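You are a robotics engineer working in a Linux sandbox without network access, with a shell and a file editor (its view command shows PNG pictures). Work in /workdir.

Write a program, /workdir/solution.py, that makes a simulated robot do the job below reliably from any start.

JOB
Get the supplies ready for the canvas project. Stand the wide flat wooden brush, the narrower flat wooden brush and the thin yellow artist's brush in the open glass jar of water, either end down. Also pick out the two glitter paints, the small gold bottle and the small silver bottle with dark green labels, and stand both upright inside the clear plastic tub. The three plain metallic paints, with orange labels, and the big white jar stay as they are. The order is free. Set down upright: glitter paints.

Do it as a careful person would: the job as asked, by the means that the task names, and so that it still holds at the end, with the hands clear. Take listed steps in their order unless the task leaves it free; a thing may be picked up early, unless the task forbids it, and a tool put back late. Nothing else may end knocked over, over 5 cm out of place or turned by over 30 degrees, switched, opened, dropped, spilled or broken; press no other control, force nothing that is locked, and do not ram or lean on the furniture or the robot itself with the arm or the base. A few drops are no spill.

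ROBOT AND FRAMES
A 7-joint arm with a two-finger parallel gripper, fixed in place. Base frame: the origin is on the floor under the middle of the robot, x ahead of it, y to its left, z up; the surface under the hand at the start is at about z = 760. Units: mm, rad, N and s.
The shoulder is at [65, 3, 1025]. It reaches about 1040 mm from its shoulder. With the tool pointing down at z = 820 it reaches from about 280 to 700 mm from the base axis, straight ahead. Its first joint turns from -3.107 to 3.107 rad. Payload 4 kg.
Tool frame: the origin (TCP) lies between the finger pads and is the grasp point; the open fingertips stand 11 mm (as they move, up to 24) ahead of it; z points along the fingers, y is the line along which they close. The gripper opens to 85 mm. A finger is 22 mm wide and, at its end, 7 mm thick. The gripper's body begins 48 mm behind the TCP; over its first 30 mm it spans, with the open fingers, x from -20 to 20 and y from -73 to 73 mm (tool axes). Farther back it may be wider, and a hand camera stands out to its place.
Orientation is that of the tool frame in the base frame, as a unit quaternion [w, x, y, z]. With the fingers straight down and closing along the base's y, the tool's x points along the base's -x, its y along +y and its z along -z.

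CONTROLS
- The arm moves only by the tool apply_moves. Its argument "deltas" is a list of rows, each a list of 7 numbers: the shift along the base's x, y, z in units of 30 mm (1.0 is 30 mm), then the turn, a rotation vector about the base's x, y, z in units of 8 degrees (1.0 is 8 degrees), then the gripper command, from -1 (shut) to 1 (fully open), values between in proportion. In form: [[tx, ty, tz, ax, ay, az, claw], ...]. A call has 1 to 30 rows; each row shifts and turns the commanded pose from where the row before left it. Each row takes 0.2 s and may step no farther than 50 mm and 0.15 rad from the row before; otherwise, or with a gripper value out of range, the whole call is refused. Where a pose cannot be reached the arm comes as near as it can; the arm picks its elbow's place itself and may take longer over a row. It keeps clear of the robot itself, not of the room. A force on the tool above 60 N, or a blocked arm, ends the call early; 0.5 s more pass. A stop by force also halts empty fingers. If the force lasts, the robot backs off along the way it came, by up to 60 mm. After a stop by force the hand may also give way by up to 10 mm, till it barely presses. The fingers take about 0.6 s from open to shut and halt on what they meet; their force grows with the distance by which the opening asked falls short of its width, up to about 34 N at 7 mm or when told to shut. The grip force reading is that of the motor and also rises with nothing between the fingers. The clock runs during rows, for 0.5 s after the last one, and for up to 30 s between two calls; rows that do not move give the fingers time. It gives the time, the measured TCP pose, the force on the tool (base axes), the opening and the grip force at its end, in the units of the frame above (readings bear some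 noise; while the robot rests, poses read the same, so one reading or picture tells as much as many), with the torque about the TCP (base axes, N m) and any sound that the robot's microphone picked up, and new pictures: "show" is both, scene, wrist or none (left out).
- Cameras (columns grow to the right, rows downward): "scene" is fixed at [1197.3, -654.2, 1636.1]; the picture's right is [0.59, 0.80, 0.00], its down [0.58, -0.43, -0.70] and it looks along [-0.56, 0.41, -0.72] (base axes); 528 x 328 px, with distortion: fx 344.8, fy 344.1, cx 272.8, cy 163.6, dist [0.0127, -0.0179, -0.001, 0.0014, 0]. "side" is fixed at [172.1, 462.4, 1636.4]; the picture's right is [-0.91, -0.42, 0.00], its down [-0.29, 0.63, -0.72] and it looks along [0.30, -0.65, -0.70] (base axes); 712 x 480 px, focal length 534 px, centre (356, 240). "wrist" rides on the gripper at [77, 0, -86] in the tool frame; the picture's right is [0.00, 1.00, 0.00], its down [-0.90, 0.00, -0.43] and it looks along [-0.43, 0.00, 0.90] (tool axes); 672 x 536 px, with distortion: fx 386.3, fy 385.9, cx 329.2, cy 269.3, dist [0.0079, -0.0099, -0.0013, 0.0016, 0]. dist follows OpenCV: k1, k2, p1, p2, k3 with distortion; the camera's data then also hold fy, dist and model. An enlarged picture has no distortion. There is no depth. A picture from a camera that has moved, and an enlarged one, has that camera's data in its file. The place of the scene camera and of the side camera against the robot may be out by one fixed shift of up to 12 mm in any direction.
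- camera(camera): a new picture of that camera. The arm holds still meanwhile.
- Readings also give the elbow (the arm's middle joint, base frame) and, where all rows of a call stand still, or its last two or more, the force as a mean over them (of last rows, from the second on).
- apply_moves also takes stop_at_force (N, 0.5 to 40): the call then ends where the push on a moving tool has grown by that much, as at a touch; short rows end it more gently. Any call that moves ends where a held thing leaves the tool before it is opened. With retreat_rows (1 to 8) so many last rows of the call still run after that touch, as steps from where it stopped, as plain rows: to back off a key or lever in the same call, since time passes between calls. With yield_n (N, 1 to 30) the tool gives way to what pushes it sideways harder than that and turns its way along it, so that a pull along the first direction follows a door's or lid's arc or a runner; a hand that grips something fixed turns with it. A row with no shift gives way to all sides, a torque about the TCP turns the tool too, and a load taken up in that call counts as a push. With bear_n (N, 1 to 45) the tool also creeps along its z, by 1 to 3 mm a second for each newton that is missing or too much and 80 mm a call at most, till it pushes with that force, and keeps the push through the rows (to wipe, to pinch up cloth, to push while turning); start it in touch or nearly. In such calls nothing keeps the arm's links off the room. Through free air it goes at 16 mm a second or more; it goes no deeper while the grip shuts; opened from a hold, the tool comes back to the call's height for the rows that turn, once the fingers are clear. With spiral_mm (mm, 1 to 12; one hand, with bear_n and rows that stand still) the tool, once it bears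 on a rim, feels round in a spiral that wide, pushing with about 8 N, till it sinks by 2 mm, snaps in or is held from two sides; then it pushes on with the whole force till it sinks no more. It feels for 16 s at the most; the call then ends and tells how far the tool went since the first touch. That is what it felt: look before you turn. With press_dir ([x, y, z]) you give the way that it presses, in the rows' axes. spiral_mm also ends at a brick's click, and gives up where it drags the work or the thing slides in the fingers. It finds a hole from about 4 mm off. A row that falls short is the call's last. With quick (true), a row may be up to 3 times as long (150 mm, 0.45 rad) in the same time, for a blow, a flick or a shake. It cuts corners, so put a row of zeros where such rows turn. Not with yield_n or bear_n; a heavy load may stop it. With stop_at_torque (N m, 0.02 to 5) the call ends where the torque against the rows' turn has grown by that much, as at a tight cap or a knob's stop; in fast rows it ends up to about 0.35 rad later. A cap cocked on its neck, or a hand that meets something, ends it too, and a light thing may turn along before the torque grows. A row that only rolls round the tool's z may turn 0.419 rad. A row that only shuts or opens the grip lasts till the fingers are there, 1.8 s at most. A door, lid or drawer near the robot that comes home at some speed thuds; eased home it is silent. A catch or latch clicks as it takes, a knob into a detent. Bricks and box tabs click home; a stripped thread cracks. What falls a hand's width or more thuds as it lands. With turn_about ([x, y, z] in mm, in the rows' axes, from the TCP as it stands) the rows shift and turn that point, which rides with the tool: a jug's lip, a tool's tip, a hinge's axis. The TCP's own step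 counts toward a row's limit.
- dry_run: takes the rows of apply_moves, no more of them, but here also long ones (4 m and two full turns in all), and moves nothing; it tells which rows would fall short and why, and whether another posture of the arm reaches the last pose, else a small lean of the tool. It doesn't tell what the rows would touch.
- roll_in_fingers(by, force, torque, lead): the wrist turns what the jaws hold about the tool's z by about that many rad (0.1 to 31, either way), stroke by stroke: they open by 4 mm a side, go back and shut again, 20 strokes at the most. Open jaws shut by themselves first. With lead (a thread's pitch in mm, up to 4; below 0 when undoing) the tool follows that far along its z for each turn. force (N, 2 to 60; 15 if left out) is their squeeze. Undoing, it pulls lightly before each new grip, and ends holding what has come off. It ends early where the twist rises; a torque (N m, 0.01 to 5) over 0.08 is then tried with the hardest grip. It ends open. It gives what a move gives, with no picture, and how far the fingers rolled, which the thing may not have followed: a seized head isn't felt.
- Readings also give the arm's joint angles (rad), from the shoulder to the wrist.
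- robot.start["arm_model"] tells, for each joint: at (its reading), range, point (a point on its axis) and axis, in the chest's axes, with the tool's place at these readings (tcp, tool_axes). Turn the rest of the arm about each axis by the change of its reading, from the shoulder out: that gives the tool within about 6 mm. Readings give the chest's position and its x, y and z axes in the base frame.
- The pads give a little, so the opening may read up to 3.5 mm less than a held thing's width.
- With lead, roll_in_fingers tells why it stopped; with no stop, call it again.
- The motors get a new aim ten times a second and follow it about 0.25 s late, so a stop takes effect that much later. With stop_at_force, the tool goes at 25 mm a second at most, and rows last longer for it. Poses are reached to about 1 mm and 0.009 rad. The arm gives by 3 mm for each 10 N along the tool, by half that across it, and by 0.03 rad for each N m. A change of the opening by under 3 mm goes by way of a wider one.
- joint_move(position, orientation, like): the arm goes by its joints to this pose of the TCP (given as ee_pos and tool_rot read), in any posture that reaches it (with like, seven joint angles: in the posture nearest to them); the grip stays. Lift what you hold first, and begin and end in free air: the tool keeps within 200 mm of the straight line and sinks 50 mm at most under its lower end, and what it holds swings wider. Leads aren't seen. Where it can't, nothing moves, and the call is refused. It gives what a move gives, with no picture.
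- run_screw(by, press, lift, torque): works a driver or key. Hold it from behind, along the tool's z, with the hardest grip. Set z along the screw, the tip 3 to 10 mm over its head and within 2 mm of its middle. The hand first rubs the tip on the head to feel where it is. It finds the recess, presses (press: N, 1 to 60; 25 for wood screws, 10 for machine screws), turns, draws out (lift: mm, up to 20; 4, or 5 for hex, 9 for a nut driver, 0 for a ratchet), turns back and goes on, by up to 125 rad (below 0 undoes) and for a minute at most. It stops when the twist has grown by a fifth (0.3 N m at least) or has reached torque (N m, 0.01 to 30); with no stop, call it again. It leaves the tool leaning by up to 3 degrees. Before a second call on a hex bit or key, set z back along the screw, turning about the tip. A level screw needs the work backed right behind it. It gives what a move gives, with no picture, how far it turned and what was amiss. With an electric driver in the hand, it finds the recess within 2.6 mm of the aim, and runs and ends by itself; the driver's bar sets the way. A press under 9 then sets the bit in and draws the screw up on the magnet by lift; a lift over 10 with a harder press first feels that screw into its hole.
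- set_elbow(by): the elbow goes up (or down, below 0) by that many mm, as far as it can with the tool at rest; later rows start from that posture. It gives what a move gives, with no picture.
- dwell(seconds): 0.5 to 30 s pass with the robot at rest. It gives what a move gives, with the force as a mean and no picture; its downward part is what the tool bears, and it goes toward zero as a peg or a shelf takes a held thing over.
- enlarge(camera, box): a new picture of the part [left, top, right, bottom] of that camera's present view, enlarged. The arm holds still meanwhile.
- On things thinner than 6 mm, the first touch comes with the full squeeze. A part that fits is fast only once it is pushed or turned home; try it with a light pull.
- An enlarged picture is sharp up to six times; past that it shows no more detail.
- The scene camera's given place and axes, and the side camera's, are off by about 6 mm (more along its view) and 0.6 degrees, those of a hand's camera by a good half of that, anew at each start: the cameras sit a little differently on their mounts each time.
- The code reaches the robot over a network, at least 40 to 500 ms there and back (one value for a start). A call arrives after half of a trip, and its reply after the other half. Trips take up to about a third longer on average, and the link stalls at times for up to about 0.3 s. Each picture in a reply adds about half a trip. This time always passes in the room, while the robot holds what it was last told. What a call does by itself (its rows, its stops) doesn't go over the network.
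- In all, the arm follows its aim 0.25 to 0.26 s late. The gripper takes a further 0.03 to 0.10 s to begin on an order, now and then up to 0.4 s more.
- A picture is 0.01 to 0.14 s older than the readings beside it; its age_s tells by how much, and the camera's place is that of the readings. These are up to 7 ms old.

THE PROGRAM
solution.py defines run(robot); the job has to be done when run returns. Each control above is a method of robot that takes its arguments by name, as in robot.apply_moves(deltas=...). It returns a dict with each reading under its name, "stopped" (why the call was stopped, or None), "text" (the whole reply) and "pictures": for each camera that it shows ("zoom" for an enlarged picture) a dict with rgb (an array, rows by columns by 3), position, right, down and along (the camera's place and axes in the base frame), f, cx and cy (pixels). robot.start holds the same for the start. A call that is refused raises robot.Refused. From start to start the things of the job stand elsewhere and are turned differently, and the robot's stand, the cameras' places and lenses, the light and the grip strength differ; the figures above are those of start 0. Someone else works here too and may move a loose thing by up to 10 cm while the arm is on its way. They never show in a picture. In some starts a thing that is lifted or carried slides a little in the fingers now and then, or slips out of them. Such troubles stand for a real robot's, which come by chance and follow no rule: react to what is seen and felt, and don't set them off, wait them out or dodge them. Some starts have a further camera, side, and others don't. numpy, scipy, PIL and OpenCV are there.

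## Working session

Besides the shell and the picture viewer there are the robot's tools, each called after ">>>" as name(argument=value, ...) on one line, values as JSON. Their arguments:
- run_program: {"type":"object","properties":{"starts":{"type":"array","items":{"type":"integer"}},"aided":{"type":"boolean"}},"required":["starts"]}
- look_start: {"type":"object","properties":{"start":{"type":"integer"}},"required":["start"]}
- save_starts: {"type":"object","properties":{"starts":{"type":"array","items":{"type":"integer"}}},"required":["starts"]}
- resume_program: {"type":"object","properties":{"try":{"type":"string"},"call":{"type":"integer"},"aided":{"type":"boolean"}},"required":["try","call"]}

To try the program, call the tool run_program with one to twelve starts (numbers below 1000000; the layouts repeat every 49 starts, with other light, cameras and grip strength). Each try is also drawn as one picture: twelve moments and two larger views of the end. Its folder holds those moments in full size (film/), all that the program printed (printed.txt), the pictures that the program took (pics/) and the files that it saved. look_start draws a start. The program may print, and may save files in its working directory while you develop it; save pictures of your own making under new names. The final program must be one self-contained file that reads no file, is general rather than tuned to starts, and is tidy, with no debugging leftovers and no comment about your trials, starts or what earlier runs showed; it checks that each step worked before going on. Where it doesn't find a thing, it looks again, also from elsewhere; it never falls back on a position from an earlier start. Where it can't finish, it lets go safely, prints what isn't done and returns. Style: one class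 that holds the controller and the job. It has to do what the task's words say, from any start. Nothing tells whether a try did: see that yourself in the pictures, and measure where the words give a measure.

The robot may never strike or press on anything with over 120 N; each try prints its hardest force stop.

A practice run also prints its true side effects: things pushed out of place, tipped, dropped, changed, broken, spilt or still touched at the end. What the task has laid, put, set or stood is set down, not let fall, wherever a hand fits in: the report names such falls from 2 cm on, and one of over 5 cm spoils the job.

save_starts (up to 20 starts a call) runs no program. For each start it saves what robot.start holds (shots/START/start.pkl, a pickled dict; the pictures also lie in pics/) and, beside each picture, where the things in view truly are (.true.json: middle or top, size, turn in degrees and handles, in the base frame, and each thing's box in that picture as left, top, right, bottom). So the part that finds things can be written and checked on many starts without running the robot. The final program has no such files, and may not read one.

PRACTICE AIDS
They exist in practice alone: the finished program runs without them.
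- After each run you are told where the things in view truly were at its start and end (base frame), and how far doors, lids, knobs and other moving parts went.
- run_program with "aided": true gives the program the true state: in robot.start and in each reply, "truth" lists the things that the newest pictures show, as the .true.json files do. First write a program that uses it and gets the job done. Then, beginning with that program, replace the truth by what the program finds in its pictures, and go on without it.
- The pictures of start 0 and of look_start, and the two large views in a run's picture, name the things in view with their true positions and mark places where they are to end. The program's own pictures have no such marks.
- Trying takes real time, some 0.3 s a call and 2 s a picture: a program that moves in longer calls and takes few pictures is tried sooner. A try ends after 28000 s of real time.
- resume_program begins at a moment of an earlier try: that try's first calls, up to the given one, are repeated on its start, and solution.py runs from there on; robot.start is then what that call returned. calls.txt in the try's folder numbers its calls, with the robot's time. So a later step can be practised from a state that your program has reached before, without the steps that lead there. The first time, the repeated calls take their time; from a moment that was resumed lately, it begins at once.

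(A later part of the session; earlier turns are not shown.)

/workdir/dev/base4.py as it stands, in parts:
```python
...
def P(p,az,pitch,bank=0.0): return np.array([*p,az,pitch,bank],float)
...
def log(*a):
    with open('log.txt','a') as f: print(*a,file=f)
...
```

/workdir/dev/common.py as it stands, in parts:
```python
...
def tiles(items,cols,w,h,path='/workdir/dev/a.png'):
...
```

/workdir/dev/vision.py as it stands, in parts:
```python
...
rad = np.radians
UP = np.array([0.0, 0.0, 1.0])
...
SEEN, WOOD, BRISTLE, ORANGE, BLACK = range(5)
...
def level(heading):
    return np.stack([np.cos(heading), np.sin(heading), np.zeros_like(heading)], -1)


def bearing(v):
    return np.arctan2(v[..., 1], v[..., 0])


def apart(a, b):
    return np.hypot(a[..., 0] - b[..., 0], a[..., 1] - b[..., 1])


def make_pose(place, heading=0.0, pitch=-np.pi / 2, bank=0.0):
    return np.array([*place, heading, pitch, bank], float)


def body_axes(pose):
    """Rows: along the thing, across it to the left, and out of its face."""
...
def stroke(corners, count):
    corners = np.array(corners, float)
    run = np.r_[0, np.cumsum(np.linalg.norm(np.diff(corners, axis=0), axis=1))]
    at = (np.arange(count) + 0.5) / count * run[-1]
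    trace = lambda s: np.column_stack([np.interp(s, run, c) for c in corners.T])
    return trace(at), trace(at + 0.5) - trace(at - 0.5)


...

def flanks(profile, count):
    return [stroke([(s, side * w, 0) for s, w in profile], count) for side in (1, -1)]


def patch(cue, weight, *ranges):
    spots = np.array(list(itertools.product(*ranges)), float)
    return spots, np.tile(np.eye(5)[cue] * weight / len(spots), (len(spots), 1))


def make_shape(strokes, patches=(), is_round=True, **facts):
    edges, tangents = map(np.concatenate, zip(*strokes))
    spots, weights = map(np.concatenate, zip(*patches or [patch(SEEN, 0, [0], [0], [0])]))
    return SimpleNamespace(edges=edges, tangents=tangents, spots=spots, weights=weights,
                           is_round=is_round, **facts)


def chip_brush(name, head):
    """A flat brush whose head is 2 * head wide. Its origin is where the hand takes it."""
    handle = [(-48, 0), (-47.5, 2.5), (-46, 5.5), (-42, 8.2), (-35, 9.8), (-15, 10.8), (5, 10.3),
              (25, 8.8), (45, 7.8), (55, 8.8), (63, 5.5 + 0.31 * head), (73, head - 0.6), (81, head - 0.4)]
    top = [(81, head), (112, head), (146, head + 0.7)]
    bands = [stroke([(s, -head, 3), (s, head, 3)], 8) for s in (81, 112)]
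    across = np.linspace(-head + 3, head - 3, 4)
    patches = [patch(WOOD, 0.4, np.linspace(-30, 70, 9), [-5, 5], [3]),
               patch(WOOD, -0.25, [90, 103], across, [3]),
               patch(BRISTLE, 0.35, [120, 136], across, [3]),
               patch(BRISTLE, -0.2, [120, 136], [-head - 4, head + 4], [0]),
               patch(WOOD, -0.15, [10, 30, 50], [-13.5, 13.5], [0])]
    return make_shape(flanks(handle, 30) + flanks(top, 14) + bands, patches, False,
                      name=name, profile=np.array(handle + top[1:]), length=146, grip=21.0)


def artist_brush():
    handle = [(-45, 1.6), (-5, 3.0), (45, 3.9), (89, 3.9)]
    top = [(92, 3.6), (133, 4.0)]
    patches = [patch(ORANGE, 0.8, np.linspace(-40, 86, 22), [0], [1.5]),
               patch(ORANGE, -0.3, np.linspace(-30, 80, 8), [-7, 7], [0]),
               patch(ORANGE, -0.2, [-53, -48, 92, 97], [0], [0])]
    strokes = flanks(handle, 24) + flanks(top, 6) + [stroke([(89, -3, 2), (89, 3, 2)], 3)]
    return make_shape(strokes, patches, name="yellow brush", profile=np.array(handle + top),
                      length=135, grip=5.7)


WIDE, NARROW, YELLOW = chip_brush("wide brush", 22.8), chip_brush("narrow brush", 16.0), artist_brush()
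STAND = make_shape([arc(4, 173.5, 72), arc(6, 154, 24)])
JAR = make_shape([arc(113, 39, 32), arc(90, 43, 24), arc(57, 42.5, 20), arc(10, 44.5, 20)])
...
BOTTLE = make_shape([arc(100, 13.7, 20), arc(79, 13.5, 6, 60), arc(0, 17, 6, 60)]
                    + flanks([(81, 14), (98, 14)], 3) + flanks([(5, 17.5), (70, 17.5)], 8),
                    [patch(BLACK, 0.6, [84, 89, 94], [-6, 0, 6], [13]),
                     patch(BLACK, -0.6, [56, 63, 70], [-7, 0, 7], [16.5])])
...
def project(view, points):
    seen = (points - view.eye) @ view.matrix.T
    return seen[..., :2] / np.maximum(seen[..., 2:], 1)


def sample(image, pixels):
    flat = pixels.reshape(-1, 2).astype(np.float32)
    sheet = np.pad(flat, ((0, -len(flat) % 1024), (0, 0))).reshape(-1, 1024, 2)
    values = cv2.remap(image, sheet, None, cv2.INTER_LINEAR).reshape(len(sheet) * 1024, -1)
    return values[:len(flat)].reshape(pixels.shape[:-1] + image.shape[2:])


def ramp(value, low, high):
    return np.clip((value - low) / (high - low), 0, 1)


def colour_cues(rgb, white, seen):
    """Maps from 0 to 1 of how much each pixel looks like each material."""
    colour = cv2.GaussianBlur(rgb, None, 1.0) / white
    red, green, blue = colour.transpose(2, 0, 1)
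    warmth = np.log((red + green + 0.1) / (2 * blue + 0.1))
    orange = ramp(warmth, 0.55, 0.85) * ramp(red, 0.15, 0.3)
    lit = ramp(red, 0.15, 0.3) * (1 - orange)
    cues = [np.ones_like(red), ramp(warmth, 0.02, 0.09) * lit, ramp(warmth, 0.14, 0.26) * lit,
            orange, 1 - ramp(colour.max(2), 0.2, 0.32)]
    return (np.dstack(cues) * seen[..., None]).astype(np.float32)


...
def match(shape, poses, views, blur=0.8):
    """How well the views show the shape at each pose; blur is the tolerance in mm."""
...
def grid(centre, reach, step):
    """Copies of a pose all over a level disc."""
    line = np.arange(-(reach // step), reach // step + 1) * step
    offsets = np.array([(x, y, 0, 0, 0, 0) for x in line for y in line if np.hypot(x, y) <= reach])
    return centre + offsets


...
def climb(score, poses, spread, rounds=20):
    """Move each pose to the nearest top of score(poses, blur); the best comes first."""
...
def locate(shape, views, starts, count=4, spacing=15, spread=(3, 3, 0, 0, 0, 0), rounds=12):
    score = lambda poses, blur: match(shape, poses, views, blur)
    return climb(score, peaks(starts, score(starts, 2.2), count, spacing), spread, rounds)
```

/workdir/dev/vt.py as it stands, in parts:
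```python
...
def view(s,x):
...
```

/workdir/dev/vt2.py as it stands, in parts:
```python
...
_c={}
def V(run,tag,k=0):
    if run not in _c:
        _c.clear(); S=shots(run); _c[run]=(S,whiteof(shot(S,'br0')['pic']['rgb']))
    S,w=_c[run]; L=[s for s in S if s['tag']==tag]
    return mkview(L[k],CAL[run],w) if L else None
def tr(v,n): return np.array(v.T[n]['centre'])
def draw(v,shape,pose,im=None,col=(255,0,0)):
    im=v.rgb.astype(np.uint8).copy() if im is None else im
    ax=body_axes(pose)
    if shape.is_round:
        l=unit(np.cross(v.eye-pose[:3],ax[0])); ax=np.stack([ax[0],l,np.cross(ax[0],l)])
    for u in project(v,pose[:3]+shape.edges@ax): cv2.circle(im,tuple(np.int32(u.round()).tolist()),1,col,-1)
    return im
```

View /workdir/dev/a.png

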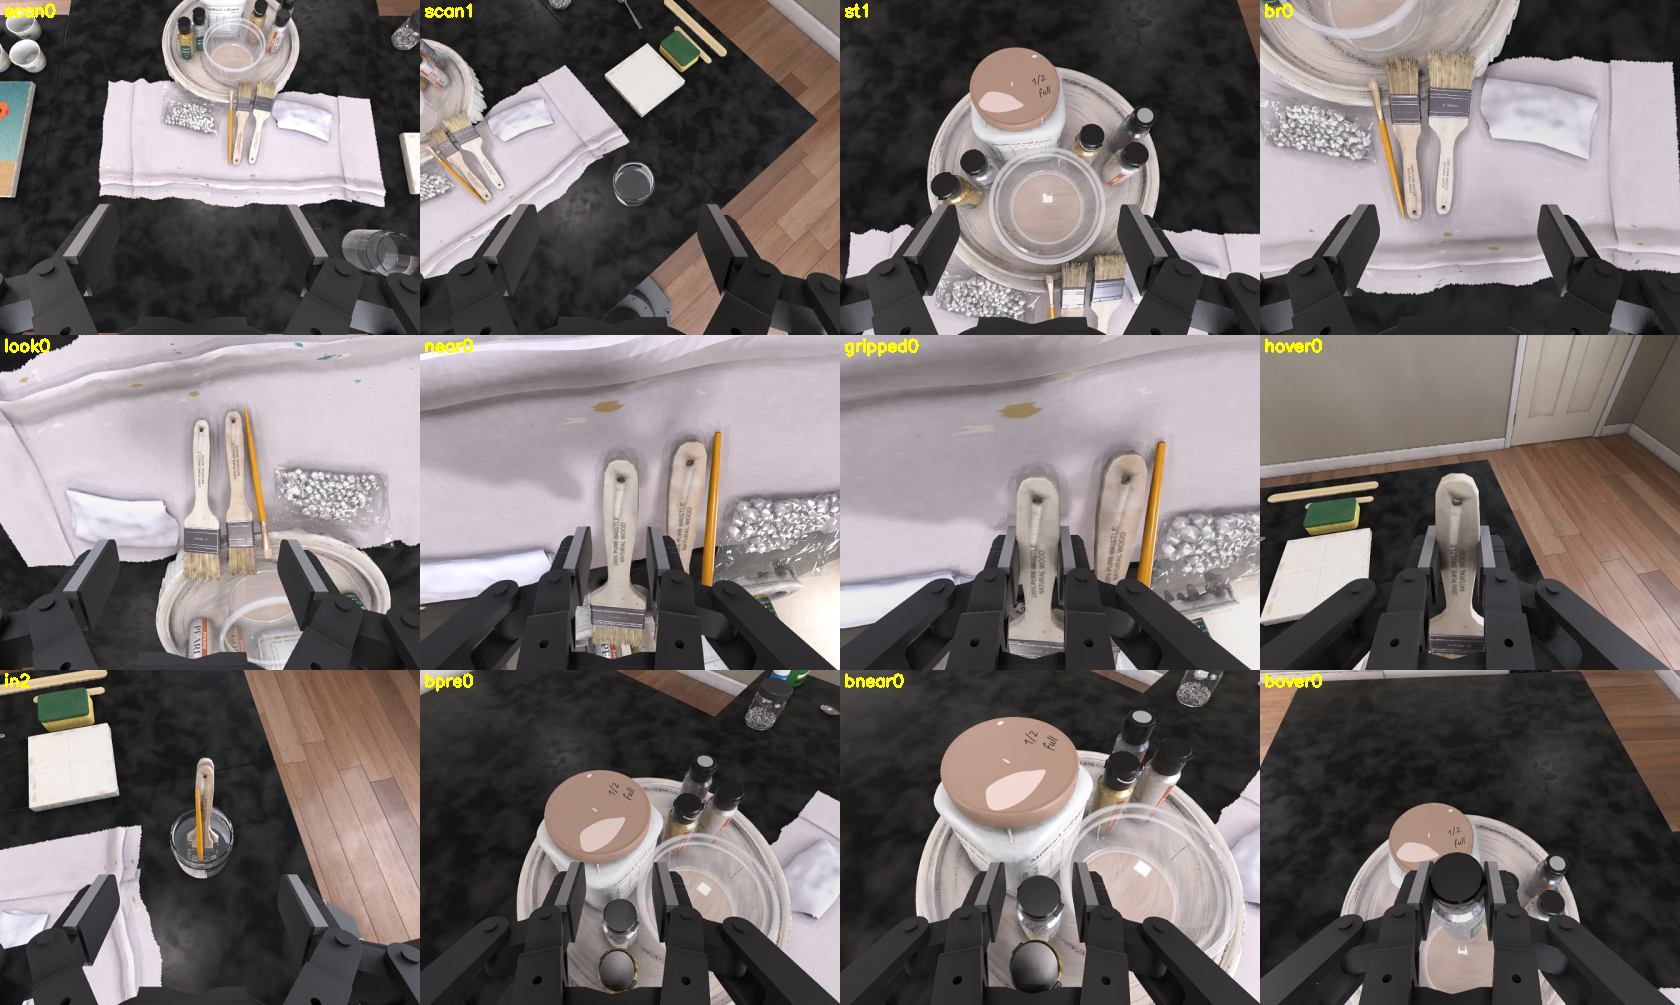

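```bash
cd /workdir/dev; python3 - <<'E'
import re
s=open('vision.py').read()
a=s.index('def chip_brush'); b=s.index('WIDE, NARROW, YELLOW =')
s=s[:a]+'''def chip_brush(name, head):
    """A flat brush whose head is 2 * head wide."""
    handle = [(97, 0), (96.5, 2.5), (95, 5.5), (91, 8.2), (84, 9.8), (64, 10.8), (44, 10.3), (24, 8.8),
              (4, 7.8), (-6, 8.8), (-14, 5.5 + 0.31 * head), (-24, head - 0.6), (-32, head - 0.4)]
    tuft = [(-32, head), (-63, head), (-97, head + 0.7)]
    bands = [stroke([(s, -head, 3), (s, head, 3)], 8) for s in (-32, -63)]
    across = np.linspace(-head + 3, head - 3, 4)
    patches = [patch(WOOD, 0.4, np.linspace(-20, 80, 9), [-5, 5], [3]),
               patch(WOOD, -0.25, [-41, -54], across, [3]),
               patch(BRISTLE, 0.35, [-71, -87], across, [3]),
               patch(BRISTLE, -0.2, [-71, -87], [-head - 4, head + 4], [0]),
               patch(WOOD, -0.15, [0, 20, 40], [-13.5, 13.5], [0])]
    return make_shape(flanks(handle, 30, 2) + flanks(tuft, 14, 2) + bands, patches, False, name=name,
                      profile=np.array(handle + tuft[1:]), marks=[(0, WOOD), (-80, BRISTLE)], step=4.5)


def artist_brush():
    handle, tuft = [(90, 1.6), (50, 3.0), (0, 3.9), (-44, 3.9)], [(-47, 3.6), (-90, 4.0)]
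    patches = [patch(ORANGE, 0.8, np.linspace(-41, 85, 22), [0], [1.5]),
               patch(ORANGE, -0.3, np.linspace(-35, 75, 8), [-7, 7], [0]),
               patch(ORANGE, -0.2, [-52, -47, 93, 98], [0], [0])]
    strokes = flanks(handle, 24) + flanks(tuft, 6) + [stroke([(-44, -3, 2), (-44, 3, 2)], 3)]
    return make_shape(strokes, patches, name="yellow brush", profile=np.array(handle + tuft),
                      marks=[(0, ORANGE), (50, ORANGE)], step=2.5)


'''+s[b:]
s=s.replace('''def flanks(profile, count):
    return [stroke([(s, side * w, 0) for''','''def flanks(profile, count, height=0):
    return [stroke([(s, side * w, height) for''')
s=s.replace('''    warmth = np.log((red + green + 0.1) / (2 * blue + 0.1))
    orange = ramp(warmth, 0.55, 0.85) * ramp(red, 0.15, 0.3)
''','''    warmth = np.log((green + 0.05) / (blue + 0.05))
    orange = ramp(warmth, 0.45, 0.75) * ramp(red, 0.15, 0.3)
''').replace('ramp(warmth, 0.02, 0.09) * lit, ramp(warmth, 0.14, 0.26) * lit','ramp(warmth, 0.015, 0.055) * lit, ramp(warmth, 0.12, 0.2) * lit')
s+='''

def locate_brush(shape, views, centre, reach, rests):
    """Search a disc for a brush that rests at one of the given heights and pitches."""
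    starts = []
    for height, pitch in rests:
        poses = grid(make_pose([*centre[:2], height], 0, rad(pitch)), reach, shape.step)
        for offset, cue in shape.marks:
            if offset:
                poses = (poses[:, None] + np.arange(0, 2 * np.pi, shape.step / 55)[:, None] * np.eye(6)[3]).reshape(-1, 6)
            points = np.r_[poses[:, :3] + offset * body_axes(poses)[:, 0], [centre]]
            cues = sum(sample(view.cues, project(view, points)) for view in views)[:-1]
            poses = poses[cues[:, cue] > 0.4 * np.maximum(cues[:, SEEN], 1)]
        starts.append(poses)
    starts = np.concatenate(starts)
    spread = np.array([3, 3, 4, 0.04, 0.06, 0 if shape.is_round else 0.1])
    poses, _ = locate(shape, views, starts, 8, 10, spread, 16)
    return climb(lambda p, blur: match(shape, p, views, min(blur, 1)), poses[:4], spread / 2, 20),len(starts)
'''
open('vision.py','w').write(s)
E
cat > t_brush.py <<'E'
from vt2 import *
BN={'wide chip brush':WIDE,'narrow chip brush':NARROW,'yellow artist brush':YELLOW}
RESTS=[(767,0),(786,13),(804,26),(800,-26),(828,0)]
def tpose(v,n,pit=26):
    t=v.T[n]; return make_pose(t['centre'],np.radians(t['yaw'])+np.pi,np.radians(pit if t['centre'][2]>790 else 0))
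def err(P,T):
    e=P-T; return '%s %s'%((body_axes(T)@e[:3]).round(1),np.degrees([(e[3]+np.pi)%(2*np.pi)-np.pi,P[4],P[5]]).round(1))
if __name__=='__main__':
  for run in RUNS:
    vs=[V(run,'br0'),V(run,'br1')]; c=tr(vs[0],'narrow chip brush')
    for n,shape in BN.items():
        t=time.time(); (P,s),N=locate_brush(shape,vs,c,180,RESTS); T=tpose(vs[0],n); o=[k for k in range(len(P)) if apart(P[k],P[0])>15]
        print(run[9:],n[:4],err(P[0],T),'%.2f/%.2f'%(s[0],s[o[0]] if o else 0),N,round(time.time()-t,1))
E
python3 t_brush.py
```

```text
1032 wide [0.2 1.3 0.3] [ -0.1  23.2 -18.9] 1.79/1.30 46334 4.8
1032 narr [0.2 1.2 0.9] [ 0.  25.9 -9. ] 1.77/1.27 46334 5.0
1032 yell [0.6 0.7 0.5] [ 0.2 26.2  0. ] 1.68/0.00 2752 1.2
1029 wide [ 0.  -1.5 -0.2] [ -0.   23.5 -18.4] 1.96/1.36 51789 6.0
1029 narr [ 0.9 -1.5 -0.1] [ 0.2 26.1 -8.1] 1.89/1.32 51789 5.0
1029 yell [ 0.  -2.  -0.3] [-0.1 26.5  0. ] 1.76/1.51 3633 1.4
1034 wide [-0.3  0.4  0.4] [ -0.1  23.4 -18.9] 1.92/1.38 46864 5.4
1034 narr [-0.   0.3  0.9] [ 0.1 25.8 -7.1] 1.88/1.41 46864 5.1
1034 yell [ 0.2 -0.2  0.2] [-0.1 26.3  0. ] 1.77/1.49 3369 1.3
1035 wide [-0.8 -0.6  0.1] [  0.2  23.5 -18.1] 1.77/1.32 48970 6.4
1035 narr [-0.6 -0.6  0.4] [ 0.3 26.2 -8. ] 1.84/1.37 48970 5.6
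1035 yell [-0.5 -0.9  0.3] [ 0.3 26.4  0. ] 1.79/1.56 2997 1.4
1040 wide [-0.4 -0.6 -1.1] [ -0.1  23.2 -18.9] 1.88/1.32 50834 7.0
1040 narr [-0.2 -0.7 -0.6] [ 0.1 25.9 -7.7] 1.83/1.32 50834 6.2
1040 yell [-0.4 -1.1 -1. ] [-0.  26.2  0. ] 1.66/1.50 3043 1.7
1042 wide [1.1 0.5 0.8] [  0.1  23.1 -18.7] 1.84/1.32 51652 7.1
1042 narr [1.4 0.3 1.3] [ 0.1 25.9 -7.9] 1.81/1.45 51652 6.8
1042 yell [ 1.4 -0.4  1.2] [ 0.1 26.4  0. ] 1.75/0.00 2931 1.3
1045 wide [0.8 1.1 0.2] [ -0.3  23.4 -19.3] 1.74/1.26 41954 5.4
1045 narr [0.9 0.8 0.9] [ 0.5 26.3 -1.6] 1.74/1.24 41954 5.7
1045 yell [ 1.3  0.3 -0.4] [ 0.  26.8  0. ] 1.68/1.53 2900 1.6
1051 wide [0.9 0.6 0.2] [ -0.1  23.2 -18.3] 1.80/1.33 47835 6.9
1051 narr [0.9 0.3 1. ] [ 0.1 25.9 -8. ] 1.80/1.34 47835 6.1
1051 yell [ 1.  -0.3  0.4] [ 0.1 26.3  0. ] 1.78/1.62 4042 1.5
1055 wide [ 0.6 -1.1  0.1] [ -0.1  23.2 -18.8] 1.90/1.32 53624 6.3
1055 narr [ 0.7 -1.5  0.7] [ 0.1 25.8 -8.6] 1.81/1.35 53624 6.1
1055 yell [ 0.6 -2.  -0. ] [ 0.1 26.4  0. ] 1.81/0.00 4921 1.6
1057 wide [ 0.8 -0.8 -0.2] [ -0.1  23.2 -18.5] 1.91/1.32 50314 6.8
1057 narr [ 1.  -1.3  0.2] [ 0.6 25.8 -1. ] 1.82/1.40 50314 5.7
1057 yell [ 1.  -1.7 -0.9] [ 0.2 27.3  0. ] 1.78/1.65 3653 1.2
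```

```bash
cd /workdir/dev; sed -i 's/marks=\[(0, WOOD), (-80, BRISTLE)\]/marks=[(0, WOOD), (-80, BRISTLE), (65, WOOD)]/' vision.py
cat > t_hand.py <<'E'
from t_brush import *
import copy
def handview(v):
    s=v.s; M=np.diag([1,-1,-1])@s['R'].T; h=copy.copy(v); h.eye=M@(v.eye-s['p']); h.matrix=v.matrix@M.T; return h,M
ims=[]
for run in RUNS:
    for k,(n,shape) in enumerate(BN.items()):
        out=[]
        for tag in ('look','pre','near'):
            v=V(run,tag+str(k),-1)
            if v is None: continue
            T=tpose(v,n); T[4:]=rad([[23.3,-18.5],[26,-8],[26.3,0]][k])
            if tag!='look':
                P,s=locate(shape,[v],T+np.array([[x,y,0,0,0,0] for x in range(-6,7,2) for y in range(-6,7,2)]),2,3,(2,2,0,.015,0,0),16); out.append('%s %s %.2f'%(tag,(body_axes(T)@(P[0]-T)[:3])[:2].round(1),s[0]))
        for tag in ('lifted','hover'):
            v=V(run,tag+str(k),-1)
            if v is None or v.s['w']<3: continue
            h,M=handview(v); c=M@(tr(v,n)-v.s['p']); t=time.time()
            st=np.array([[-g*np.cos(a),0,g*np.sin(a)-d,0,a,0] for g in range(25,96,4) for a in rad(np.arange(-70,31,4)) for d in (8,14,20)])
            P,s=climb(lambda p,b:match(shape,p,[h],b*0.6),st[np.argsort(-match(shape,st,[h],1.5))[:6]],(2,0.5,2,0.01,0.04,0.0))
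            out.append('%s true %s fit %s a%.0f %.2f'%(tag,c[[0,2]].round(0),P[0,[0,2]].round(0),np.degrees(P[0,4]),s[0]))
            if tag=='hover' and run[-4:] in('1032','1042','1055','1057'): ims.append((run[-4:],draw(h,shape,P[0])[130:,200:470]))
        print(run[9:],n[:4],*out)
tiles(ims,6,270,406)
E
python3 t_hand.py
```

```text
1032 wide pre [-0.4  1.5] 1.91 near [0.5 1. ] 1.72 lifted true [-50. -19.] fit [-71. -31.] a-6 1.24 hover true [-49. -36.] fit [-19. -52.] a-72 0.48
1032 narr pre [0.3 0.7] 1.79 near [5.9 0.2] 1.73 lifted true [-49. -27.] fit [-48. -28.] a-5 1.60 hover true [-49. -27.] fit [-47. -27.] a-6 1.81
1032 yell pre [1.3 1.4] 1.91 near [-4.1  1.3] 1.94 lifted true [-43. -19.] fit [-42. -31.] a-12 1.70 hover true [-45. -19.] fit [ -2. -85.] a-80 2.28
1029 wide pre [ 0.1 -0.9] 1.92 near [ 0.3 -0.5] 1.91 lifted true [-51. -17.] fit [-52. -19.] a-8 1.42 hover true [-51. -17.] fit [-48. -17.] a-9 1.57
1029 narr pre [ 0.6 -1.8] 1.85 near [ 1.  -1.4] 1.81 lifted true [-46. -18.] fit [-43. -18.] a-7 1.51 hover true [-43. -19.] fit [-41. -18.] a-8 1.78
1029 yell pre [-2.2 -1.3] 2.13 near [-3.3 -1.1] 2.04 lifted true [-44. -17.] fit [-50. -22.] a-1 1.79 hover true [-44. -17.] fit [-49. -22.] a0 1.77
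1034 wide pre [-0.5  0.8] 1.93 near [-0.2  0.2] 1.87 lifted true [-51. -17.] fit [-53. -20.] a-8 1.28 hover true [-49. -20.] fit [-48. -19.] a-9 1.54
1034 narr pre [0.2 0.8] 1.78 near [0.  0.7] 1.77 lifted true [-48. -28.] fit [-40. -26.] a0 1.15 hover true [-48. -27.] fit [-47. -28.] a-6 1.52
1034 yell pre [-1.9  0.1] 2.08 near [-2.3 -0.4] 2.11 lifted true [-45. -16.] fit [-80. -30.] a-25 2.03 hover true [-45. -16.] fit [-83. -35.] a-25 2.01
1035 wide pre [-0.9 -0.4] 1.89 near [-0.8 -0.7] 1.83 lifted true [-49. -17.] fit [-66. -27.] a-9 1.38 hover true [-49. -17.] fit [-47. -18.] a-10 1.41
1035 narr pre [-0.5 -1. ] 1.84 near [-0.  -1.2] 1.80 lifted true [-48. -27.] fit [-47. -25.] a-7 1.47 hover true [-48. -27.] fit [-46. -26.] a-6 1.71
1035 yell pre [-2.2 -1. ] 1.94 near [-4.6 -1.2] 1.97 lifted true [-44. -17.] fit [-17. -98.] a-77 1.99 hover true [-44. -17.] fit [ -9. -86.] a-80 2.18
1040 wide pre [-0.4 -0.6] 2.03 near [-0.2 -0.1] 1.85 lifted true [-50. -18.] fit [-49. -19.] a-6 1.31 hover true [-49. -17.] fit [-47. -18.] a-8 1.49
1040 narr pre [-0.1 -0.3] 1.81 near [ 7.5 -0.3] 1.74 lifted true [-49. -26.] fit [-38. -19.] a-8 1.56 hover true [-49. -25.] fit [-47. -25.] a-6 1.73
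1040 yell pre [-3.3  0.1] 1.98 near [-2.3 -0.2] 2.06 lifted true [-45. -19.] fit [-85. -46.] a-20 2.03 hover true [-46. -18.] fit [ -7. -84.] a-78 2.07
1042 wide pre [1.6 0.1] 2.03 near [1.3 0.5] 1.86 lifted true [-50. -17.] fit [-48. -17.] a-6 1.30 hover true [-50. -18.] fit [-47. -18.] a-10 1.45
1042 narr pre [0.9 0.3] 1.81 near [ 1.1 -0.3] 1.77 lifted true [-48. -27.] fit [-41. -20.] a-10 1.53 hover true [-48. -27.] fit [-46. -26.] a-6 1.57
1042 yell pre [-0.6  0.4] 2.05 near [1.2 0.4] 1.98 lifted true [-45. -17.] fit [-83. -43.] a-22 1.97 hover true [-45. -16.] fit [-81. -37.] a-23 1.88
1045 wide pre [0.4 0.8] 1.84 near [0.7 1.2] 1.84 lifted true [-51. -16.] fit [-70. -27.] a-11 1.21 hover true [-50. -17.] fit [-49. -16.] a-6 1.44
1045 narr pre [1.6 0.1] 1.91 near [0.9 0.3] 1.76 lifted true [-49. -18.] fit [-47. -19.] a-6 1.47 hover true [-49. -17.] fit [-47. -19.] a-7 1.55
1045 yell pre [-1.6  0.9] 1.91 near [-4.7  0.8] 1.99 lifted true [-46. -17.] fit [-85. -44.] a-25 2.27 hover true [-45. -17.] fit [-44. -13.] a-8 1.91
1051 wide pre [0.6 0.6] 1.93 near [1.1 0.7] 1.90 lifted true [-49. -17.] fit [-47. -15.] a-9 1.41 hover true [-49. -17.] fit [-47. -17.] a-8 1.69
1051 narr pre [1.4 0.6] 1.80 near [6.8 0.6] 1.74 lifted true [-48. -27.] fit [-40. -16.] a-12 1.47 hover true [-48. -26.] fit [-45. -27.] a-7 1.88
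1051 yell pre [-2.4  0.8] 1.96 near [-2.5  0.8] 1.95 lifted true [-45. -18.] fit [-88. -48.] a-25 2.21 hover true [-47. -18.] fit [-46. -19.] a-4 1.86
1055 wide pre [ 0.5 -0.9] 1.95 near [ 1.7 -0.9] 1.95 lifted true [-50. -18.] fit [-52. -21.] a-5 1.39 hover true [-46. -23.] fit [-43. -21.] a-14 1.96
1055 narr pre [-0.4 -1. ] 1.85 near [ 1.6 -0.6] 1.93 lifted true [-50. -26.] fit [-46. -25.] a-6 1.49 hover true [-49. -27.] fit [-48. -24.] a-5 1.63
1055 yell pre [-0.4 -0.6] 2.08 near [2.2 0. ] 2.02 lifted true [-44. -18.] fit [  -8. -100.] a-81 2.11 hover true [-44. -18.] fit [ -7. -88.] a-81 2.39
1057 wide pre [ 0.6 -0.7] 1.98 near [ 1.5 -0.3] 1.85 lifted true [-49. -17.] fit [-51. -20.] a-6 1.26 hover true [-50. -18.] fit [-49. -17.] a-7 1.21
1057 narr pre [ 0.4 -0.1] 1.80 near [ 0.6 -0.1] 1.82 lifted true [-48. -27.] fit [-45. -26.] a-5 1.43 hover true [-48. -27.] fit [-46. -27.] a-5 1.44
1057 yell pre [ 1.  -0.7] 2.10 near [-2.5 -0.7] 2.06 lifted true [-44. -18.] fit [ -4. -91.] a-79 2.22 hover true [-44. -17.] fit [ -4. -82.] a-81 2.19
```

```bash
cd /workdir/dev; python3 - <<'E'
s=open('vision.py').read()
s=s.replace("patch(ORANGE, -0.2, [-52, -47, 93, 98], [0], [0])]","patch(ORANGE, -0.9, [-60, -54, -48, 93, 97, 102], [0], [0])]")
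open('vision.py','w').write(s)
E
cat > t_hand.py <<'E'
from t_brush import *
import copy
def handview(v):
    s=v.s; M=np.diag([1,-1,-1])@s['R'].T; h=copy.copy(v); h.eye=M@(v.eye-s['p']); h.matrix=v.matrix@M.T; return h,M
ims=[]
for run in RUNS:
    for k,(n,shape) in enumerate(BN.items()):
        out=[]
        v=V(run,'gripped%d'%k,-1); h,M=handview(v); c0=M@(tr(v,n)-v.s['p']); d0=-c0[2]+c0[0]*np.tan(rad(6)); g0=-c0[0]
        for tag in ('jarlook','hover','down'):
            v=V(run,tag+str(k),-1)
            if v is None or v.s['w']<3: continue
            h,M=handview(v); c=M@(tr(v,n)-v.s['p']); t=time.time()
            D=np.array(list(itertools.product(np.arange(-15,41,1.5),rad(np.arange(-60,21,2)),[0,4,8],[-1,0,1])))
            g,a,d=g0+D[:,0],rad(-6)+D[:,1],d0+D[:,2]; st=np.stack([-g*np.cos(a),D[:,3],g*np.sin(a)-d,0*a,a,0*a],1)
            s=match(shape,st,[h],0.5); i=np.argmax(s-abs(D)@[0.005,0.5,0.01,0]); P=st[i]
            out.append('%s %s %s a%.0f %.2f |'%(tag[:3],c[[0,2]].round(0),(P[[0,2]]-c[[0,2]]).round(0),np.degrees(P[4]),s[i]))
            if tag!='jarlook' and run[-4:] in('1032','1055'): ims.append((run[-4:],draw(h,shape,P)[130:,200:470]))
        print(run[9:],n[:4],*out)
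print(time.time()-t)
tiles(ims,6,270,406)
E
python3 t_hand.py
```

```text
1032 wide jar [-49. -34.] [ 3. 19.] a-2 0.14 | hov [-49. -36.] [ 3. 17.] a-6 0.08 | dow [-48. -37.] [ 4. 19.] a-6 0.10 |
1032 narr jar [-50. -28.] [ 2. -0.] a-6 1.74 | hov [-49. -27.] [-0. -0.] a-6 1.72 | dow [-49. -27.] [ 3. -0.] a-6 1.43 |
1032 yell jar [-44. -18.] [1. 3.] a-2 1.84 | hov [-45. -19.] [1. 2.] a-4 1.72 | dow [-44. -17.] [ 1. -1.] a-6 1.64 |
1029 wide jar [-51. -17.] [2. 0.] a-6 1.27 | hov [-51. -17.] [-8. -3.] a-8 1.43 | dow [-50. -17.] [-3. -0.] a-6 1.22 |
1029 narr jar [-43. -19.] [-2. -1.] a-8 1.51 | hov [-43. -19.] [6. 2.] a-6 1.67 | dow [-43. -18.] [-1. -1.] a-8 1.27 |
1029 yell jar [-45. -17.] [0. 2.] a-4 1.58 | hov [-44. -17.] [-3. -1.] a-2 1.73 | dow [-44. -16.] [ 4. -1.] a-6 1.76 |
1034 wide jar [-49. -21.] [1. 1.] a-8 1.27 | hov [-49. -20.] [-0.  0.] a-8 1.41 | dow [-50. -19.] [ 0. -1.] a-8 1.30 |
1034 narr jar [-48. -27.] [3. 1.] a-6 1.41 | hov [-48. -27.] [2. 1.] a-6 1.45 | dow [-48. -26.] [3. 3.] a-2 1.22 |
1034 yell jar [-44. -16.] [-0.  1.] a-4 1.64 | hov [-45. -16.] [0. 1.] a-4 1.73 | dow [-45. -16.] [0. 1.] a-4 1.75 |
1035 wide jar [-49. -18.] [ 1. -2.] a-8 1.21 | hov [-49. -17.] [ 1. -2.] a-8 1.19 | dow [-49. -16.] [-3. -5.] a-6 1.14 |
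1035 narr jar [-48. -27.] [ 1. -0.] a-6 1.60 | hov [-48. -27.] [ 1. -1.] a-6 1.58 | dow [-48. -26.] [-4. -2.] a-2 1.47 |
1035 yell jar [-44. -17.] [0. 2.] a-4 1.48 | hov [-44. -17.] [-2.  1.] a-4 1.61 | dow [-44. -16.] [-1. -5.] a-6 1.73 |
1040 wide jar [-49. -19.] [ 2. -1.] a-8 1.35 | hov [-49. -17.] [ 1. -3.] a-8 1.35 | dow [-49. -18.] [0. 0.] a-6 1.22 |
1040 narr jar [-49. -26.] [3. 1.] a-6 1.72 | hov [-49. -25.] [ 1. -0.] a-6 1.62 | dow [-48. -24.] [1. 0.] a-4 1.28 |
1040 yell jar [-46. -19.] [1. 1.] a-4 2.27 | hov [-46. -18.] [-0.  1.] a-4 1.90 | dow [-45. -18.] [ 3. -2.] a-8 1.83 |
1042 wide jar [-50. -17.] [ 2. -2.] a-8 1.37 | hov [-50. -18.] [ 0. -0.] a-6 1.33 | dow [-50. -16.] [ 0. -1.] a-6 1.38 |
1042 narr jar [-48. -27.] [3. 1.] a-6 1.78 | hov [-48. -27.] [2. 1.] a-6 1.54 | dow [-48. -26.] [ 3. -0.] a-6 1.37 |
1042 yell jar [-46. -16.] [1. 3.] a-2 1.56 | hov [-45. -16.] [2. 2.] a-4 1.74 | dow [-45. -15.] [2. 1.] a-4 1.72 |
1045 wide jar [-50. -16.] [ 2. -2.] a-8 1.38 | hov [-50. -17.] [ 2. -2.] a-8 1.33 | dow [-50. -17.] [ 3. -2.] a-8 1.29 |
1045 narr jar [-49. -18.] [ 4. -1.] a-8 1.45 | hov [-49. -17.] [ 3. -1.] a-8 1.53 | dow [-48. -17.] [ 3. -2.] a-8 1.33 |
1045 yell jar [-45. -17.] [2. 1.] a-4 1.32 | hov [-45. -17.] [-3. -0.] a-6 1.76 | dow [-46. -16.] [ 4. -2.] a-8 1.80 |
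1051 wide jar [-50. -18.] [6. 1.] a-6 1.40 | hov [-49. -17.] [ 2. -2.] a-8 1.52 | dow [-49. -17.] [ 0. -1.] a-6 1.37 |
1051 narr jar [-48. -26.] [4. 0.] a-6 1.58 | hov [-48. -26.] [ 2. -0.] a-6 1.56 | dow [-48. -24.] [ 2. -0.] a-4 1.35 |
1051 yell jar [-47. -19.] [2. 2.] a-4 1.95 | hov [-47. -18.] [-2. -0.] a-6 1.69 | dow [-47. -16.] [ 3. -2.] a-6 1.76 |
1055 wide jar [-50. -21.] [-2. -1.] a-10 1.40 | hov [-46. -23.] [7. 2.] a-12 1.76 | dow [-46. -23.] [-4. -2.] a-14 1.33 |
1055 narr jar [-50. -26.] [2. 0.] a-6 1.49 | hov [-49. -27.] [0. 0.] a-6 1.38 | dow [-49. -24.] [1. 1.] a-2 1.29 |
1055 yell jar [-44. -19.] [0. 2.] a-4 1.88 | hov [-44. -18.] [-1.  1.] a-4 1.76 | dow [-45. -17.] [-1.  0.] a-4 1.78 |
1057 wide jar [-50. -18.] [0. 0.] a-6 1.37 | hov [-50. -18.] [0. 0.] a-6 1.10 | dow [-50. -17.] [-3. -1.] a-6 1.10 |
1057 narr jar [-48. -27.] [2. 1.] a-6 1.52 | hov [-48. -27.] [ 0. -2.] a-4 1.41 | dow [-48. -27.] [ 0. -2.] a-4 1.20 |
1057 yell jar [-44. -18.] [1. 2.] a-4 1.23 | hov [-44. -17.] [-1.  1.] a-4 1.75 | dow [-45. -17.] [ 2. -2.] a-8 1.78 |
0.34755587577819824
```

```bash
cd /workdir/dev; cat > t_cls.py <<'E'
from vt2 import *
import vt2
NM=['gold glitter paint bottle','silver glitter paint bottle','gold paint bottle','pearl paint bottle','silver paint bottle']
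def hidden(points,eye,columns):
    out=np.zeros(points.shape[:-1],bool); ray=eye-points
    for c,r,top in columns:
        d=c[:2]-points[...,:2]; t=np.clip((d*ray[...,:2]).sum(-1)/(ray[...,:2]**2).sum(-1),0,1)
        t=np.minimum(t,(top-points[...,2])/ray[...,2])
        out|=np.linalg.norm(d-t[...,None]*ray[...,:2],axis=-1)<r
    return out
rows=[]
for run in RUNS:
    st=[V(run,'st%d'%i) for i in range(3)]; v=st[0]; c=tr(v,'round display stand'); w=vt2._c[run][1]
    Y=Rotation.from_rotvec(UP*np.radians(v.T['round display stand']['yaw']+90)).as_matrix()
    T=[tr(v,n) for n in NM[:2]]+[c+Y@o for o in ([7,-56,0],[-18,-102,0],[26,-119,0])]
    T=[locate(BOTTLE,st,grid(make_pose([t[0],t[1],821]),8,2),1)[0][0,:3] for t in T]
    zs=[V(run,'st%d_zoom'%i) for i in range(3)]; out=[]; row=[]
    for t in T:
      O=[];G=[];S=[]
      for v in zs:
        a=bearing(v.eye-t)+np.radians(np.linspace(-60,60,48)); z=np.arange(890,827,-0.75)
        P=t*[1,1,0]+17.3*level(a)+z[:,None,None]*UP; u=project(v,P)
        ok=~hidden(P,v.eye,[(o,19,924) for o in T if o is not t]+[(tr(v,'base paint jar'),58,953)])&(sample(v.cues,u)[...,0]>.9)
        im=sample(v.rgb,u)/w; r,g,b=cv2.GaussianBlur(im,None,1).transpose(2,0,1)+.03
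        org=(r>1.3*g)&(r-g>0.8*(g-b))&(r>.25)&ok; grn=(g>1.15*r)&(g>0.95*b)&(g<.6)&ok
        L=np.log(im.mean(2)+.05); hf=L-cv2.GaussianBlur(L,(1,9),2); hf=hf-cv2.GaussianBlur(hf,(9,1),2)
        m=ok&(z>872)[:,None]
        O.append(org.sum()/40); G.append(grn.sum()/40); S.append(np.median(abs(hf[m]))*1000 if m.sum()>150 else -1)
        sh=im*200*(0.4+0.6*ok[...,None]); row.append(np.vstack([sh,np.dstack([org,grn,~ok*.3])[::2]*255])); row.append(np.zeros((len(row[-1]),2,3)))
      row.append(np.full((len(row[-1]),6,3),255))
      out.append('o%2.0f g%2.0f s%s |'%(max(O),max(G),'/'.join('%d'%s for s in S)))
    print(run[9:],*out); rows.append(np.hstack(row))
im=np.hstack([np.vstack(rows[:5]),np.vstack(rows[5:])])
cv2.imwrite('a.png',np.clip(im,0,255).astype(np.uint8)[...,::-1])
E
python3 t_cls.py
```

```text
1032 o 0 g 0 s13/10/-1 | o 0 g10 s4/3/14 | o 1 g 0 s5/2/2 | o 8 g 0 s2/1/2 | o 9 g 0 s4/2/4 |
1029 o 0 g14 s15/18/36 | o 0 g 5 s13/13/22 | o 1 g 0 s10/6/5 | o12 g 0 s6/3/4 | o 6 g 0 s8/5/10 |
1034 o 0 g 7 s15/18/36 | o 0 g 6 s13/14/22 | o 1 g 0 s10/5/5 | o12 g 0 s5/3/4 | o10 g 0 s12/5/10 |
1035 o 0 g 9 s8/8/25 | o 0 g 0 s-1/5/16 | o 1 g 0 s8/3/4 | o12 g 0 s4/2/3 | o 9 g 0 s4/4/11 |
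1040 o 0 g13 s11/10/25 | o 0 g10 s12/7/17 | o 1 g 0 s8/4/4 | o10 g 0 s4/2/3 | o10 g 0 s8/4/7 |
1042 o 0 g 5 s4/3/14 | o 0 g 0 s-1/2/8 | o 1 g 0 s4/2/2 | o12 g 0 s2/1/1 | o 8 g 0 s2/2/5 |
1045 o 0 g 7 s10/13/30 | o 0 g 8 s21/12/21 | o 1 g 0 s9/4/4 | o 9 g 0 s5/3/3 | o14 g 0 s8/4/7 |
1051 o 0 g 7 s14/13/34 | o 0 g 0 s24/17/29 | o 1 g 0 s10/6/5 | o12 g 0 s6/3/4 | o 7 g 0 s9/5/12 |
1055 o 0 g 8 s20/21/41 | o 0 g10 s19/16/30 | o 3 g 0 s13/6/6 | o13 g 0 s7/4/5 | o12 g 0 s13/7/12 |
1057 o 0 g18 s18/17/35 | o 0 g15 s18/14/22 | o 1 g 0 s10/5/5 | o12 g 0 s5/3/3 | o16 g 0 s10/4/8 |
```

View /workdir/dev/a.png

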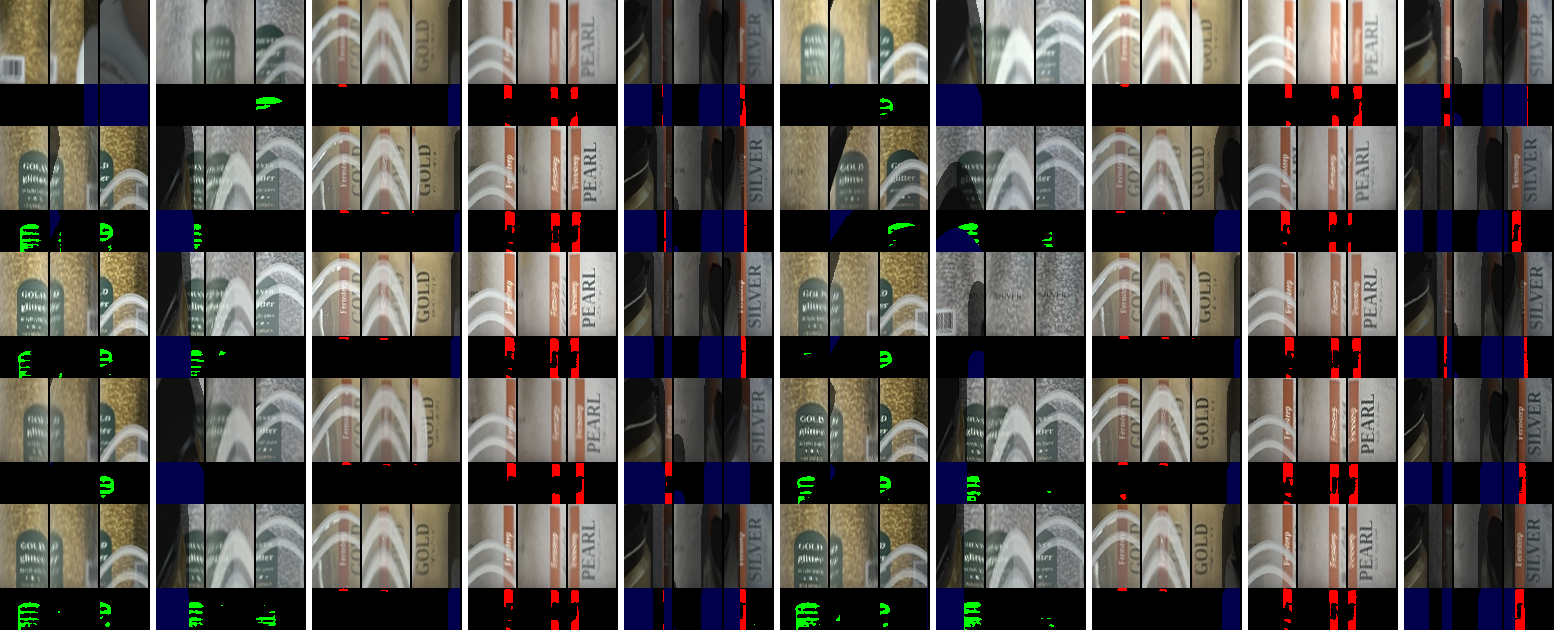

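```bash
cd /workdir/dev; cat > t_jar.py <<'E'
from vt2 import *
ims=[]
for run in RUNS:
    out=[]
    for tag in ('jarlook0','jarlook1','jarlook2','down0','down1','down2','in0','in1','in2','in2b'):
        v=V(run,tag,-1)
        if v is None: continue
        j=tr(v,'rinsing jar'); P,s=locate(JAR,[v],grid(make_pose([j[0]+21,j[1]+17,760]),130,4),6); o=[k for k in range(len(P)) if apart(P[k],P[0])>25]
        out.append('%s %.0f %.2f/%.2f |'%(tag[0]+tag[-1],apart(P[0],j),s[0],s[o[0]] if o else 0))
        if run[-4:] in ('1029','1042') and tag in ('jarlook0','jarlook2','down0','down2'): ims.append((tag,draw(v,JAR,make_pose([j[0],j[1],760]))))
    print(run[9:],*out)
tiles(ims,4,420,335)
E
python3 t_jar.py
```

```text
1032 j0 1 0.84/0.18 | j1 1 0.54/0.27 | j2 1 0.71/0.29 | d0 36 0.16/0.13 | d1 82 0.17/0.17 | d2 99 0.19/0.18 | i0 1 0.76/0.16 | i1 1 0.69/0.18 | i2 2 0.68/0.22 | ib 1 0.67/0.21 |
1029 j0 2 0.90/0.24 | j1 2 0.75/0.23 | j2 2 0.70/0.18 | d0 60 0.22/0.19 | d1 88 0.18/0.16 | d2 36 0.16/0.15 | i0 2 0.75/0.12 | i1 2 0.72/0.20 | i2 2 0.68/0.12 | ib 2 0.52/0.19 |
1034 j0 1 0.81/0.31 | j1 1 0.67/0.32 | j2 1 0.69/0.21 | d0 108 0.23/0.23 | d1 78 0.25/0.22 | d2 75 0.24/0.21 | i0 1 0.71/0.20 | i1 1 0.67/0.19 | i2 1 0.61/0.17 | ib 1 0.67/0.20 |
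1035 j0 2 0.81/0.28 | j1 1 0.65/0.24 | j2 2 0.68/0.23 | d0 83 0.31/0.21 | d1 65 0.22/0.20 | d2 38 0.20/0.18 | i0 2 0.63/0.16 | i1 1 0.68/0.18 | i2 2 0.66/0.15 | ib 2 0.58/0.14 |
1040 j0 2 0.79/0.31 | j1 2 0.73/0.24 | j2 2 0.77/0.24 | d0 70 0.24/0.20 | d1 117 0.22/0.17 | d2 41 0.18/0.16 | i0 2 0.77/0.19 | i1 2 0.72/0.19 | i2 2 0.66/0.19 | ib 2 0.72/0.24 |
1042 j0 3 0.72/0.28 | j1 3 0.67/0.22 | j2 4 0.58/0.23 | d0 83 0.25/0.20 | d1 54 0.25/0.23 | d2 107 0.20/0.19 | i0 2 0.67/0.15 | i1 2 0.66/0.14 | i2 2 0.58/0.14 | ib 4 0.52/0.16 |
1045 j0 2 0.73/0.25 | j1 2 0.65/0.28 | j2 2 0.72/0.30 | d0 69 0.27/0.23 | d1 62 0.22/0.16 | d2 98 0.26/0.20 | i0 3 0.67/0.21 | i1 1 0.63/0.17 | i2 2 0.67/0.18 | ib 2 0.56/0.18 |
1051 j0 1 0.77/0.30 | j1 1 0.74/0.26 | j2 1 0.69/0.28 | d0 70 0.18/0.17 | d1 70 0.26/0.18 | d2 79 0.18/0.17 | i0 2 0.76/0.19 | i1 1 0.75/0.24 | i2 1 0.77/0.20 | ib 1 0.59/0.24 |
1055 j0 1 0.84/0.33 | j1 0 0.70/0.22 | j2 0 0.70/0.26 | d0 91 0.24/0.21 | d1 96 0.18/0.15 | d2 40 0.17/0.16 | i0 1 0.75/0.16 | i1 2 0.72/0.21 | i2 2 0.70/0.20 | ib 1 0.66/0.24 |
1057 j0 1 0.82/0.23 | j1 2 0.70/0.23 | j2 1 0.75/0.18 | d0 110 0.18/0.15 | d1 75 0.24/0.16 | d2 106 0.24/0.23 | i0 1 0.70/0.16 | i1 1 0.70/0.14 | i2 1 0.71/0.19 | ib 1 0.58/0.27 |
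```

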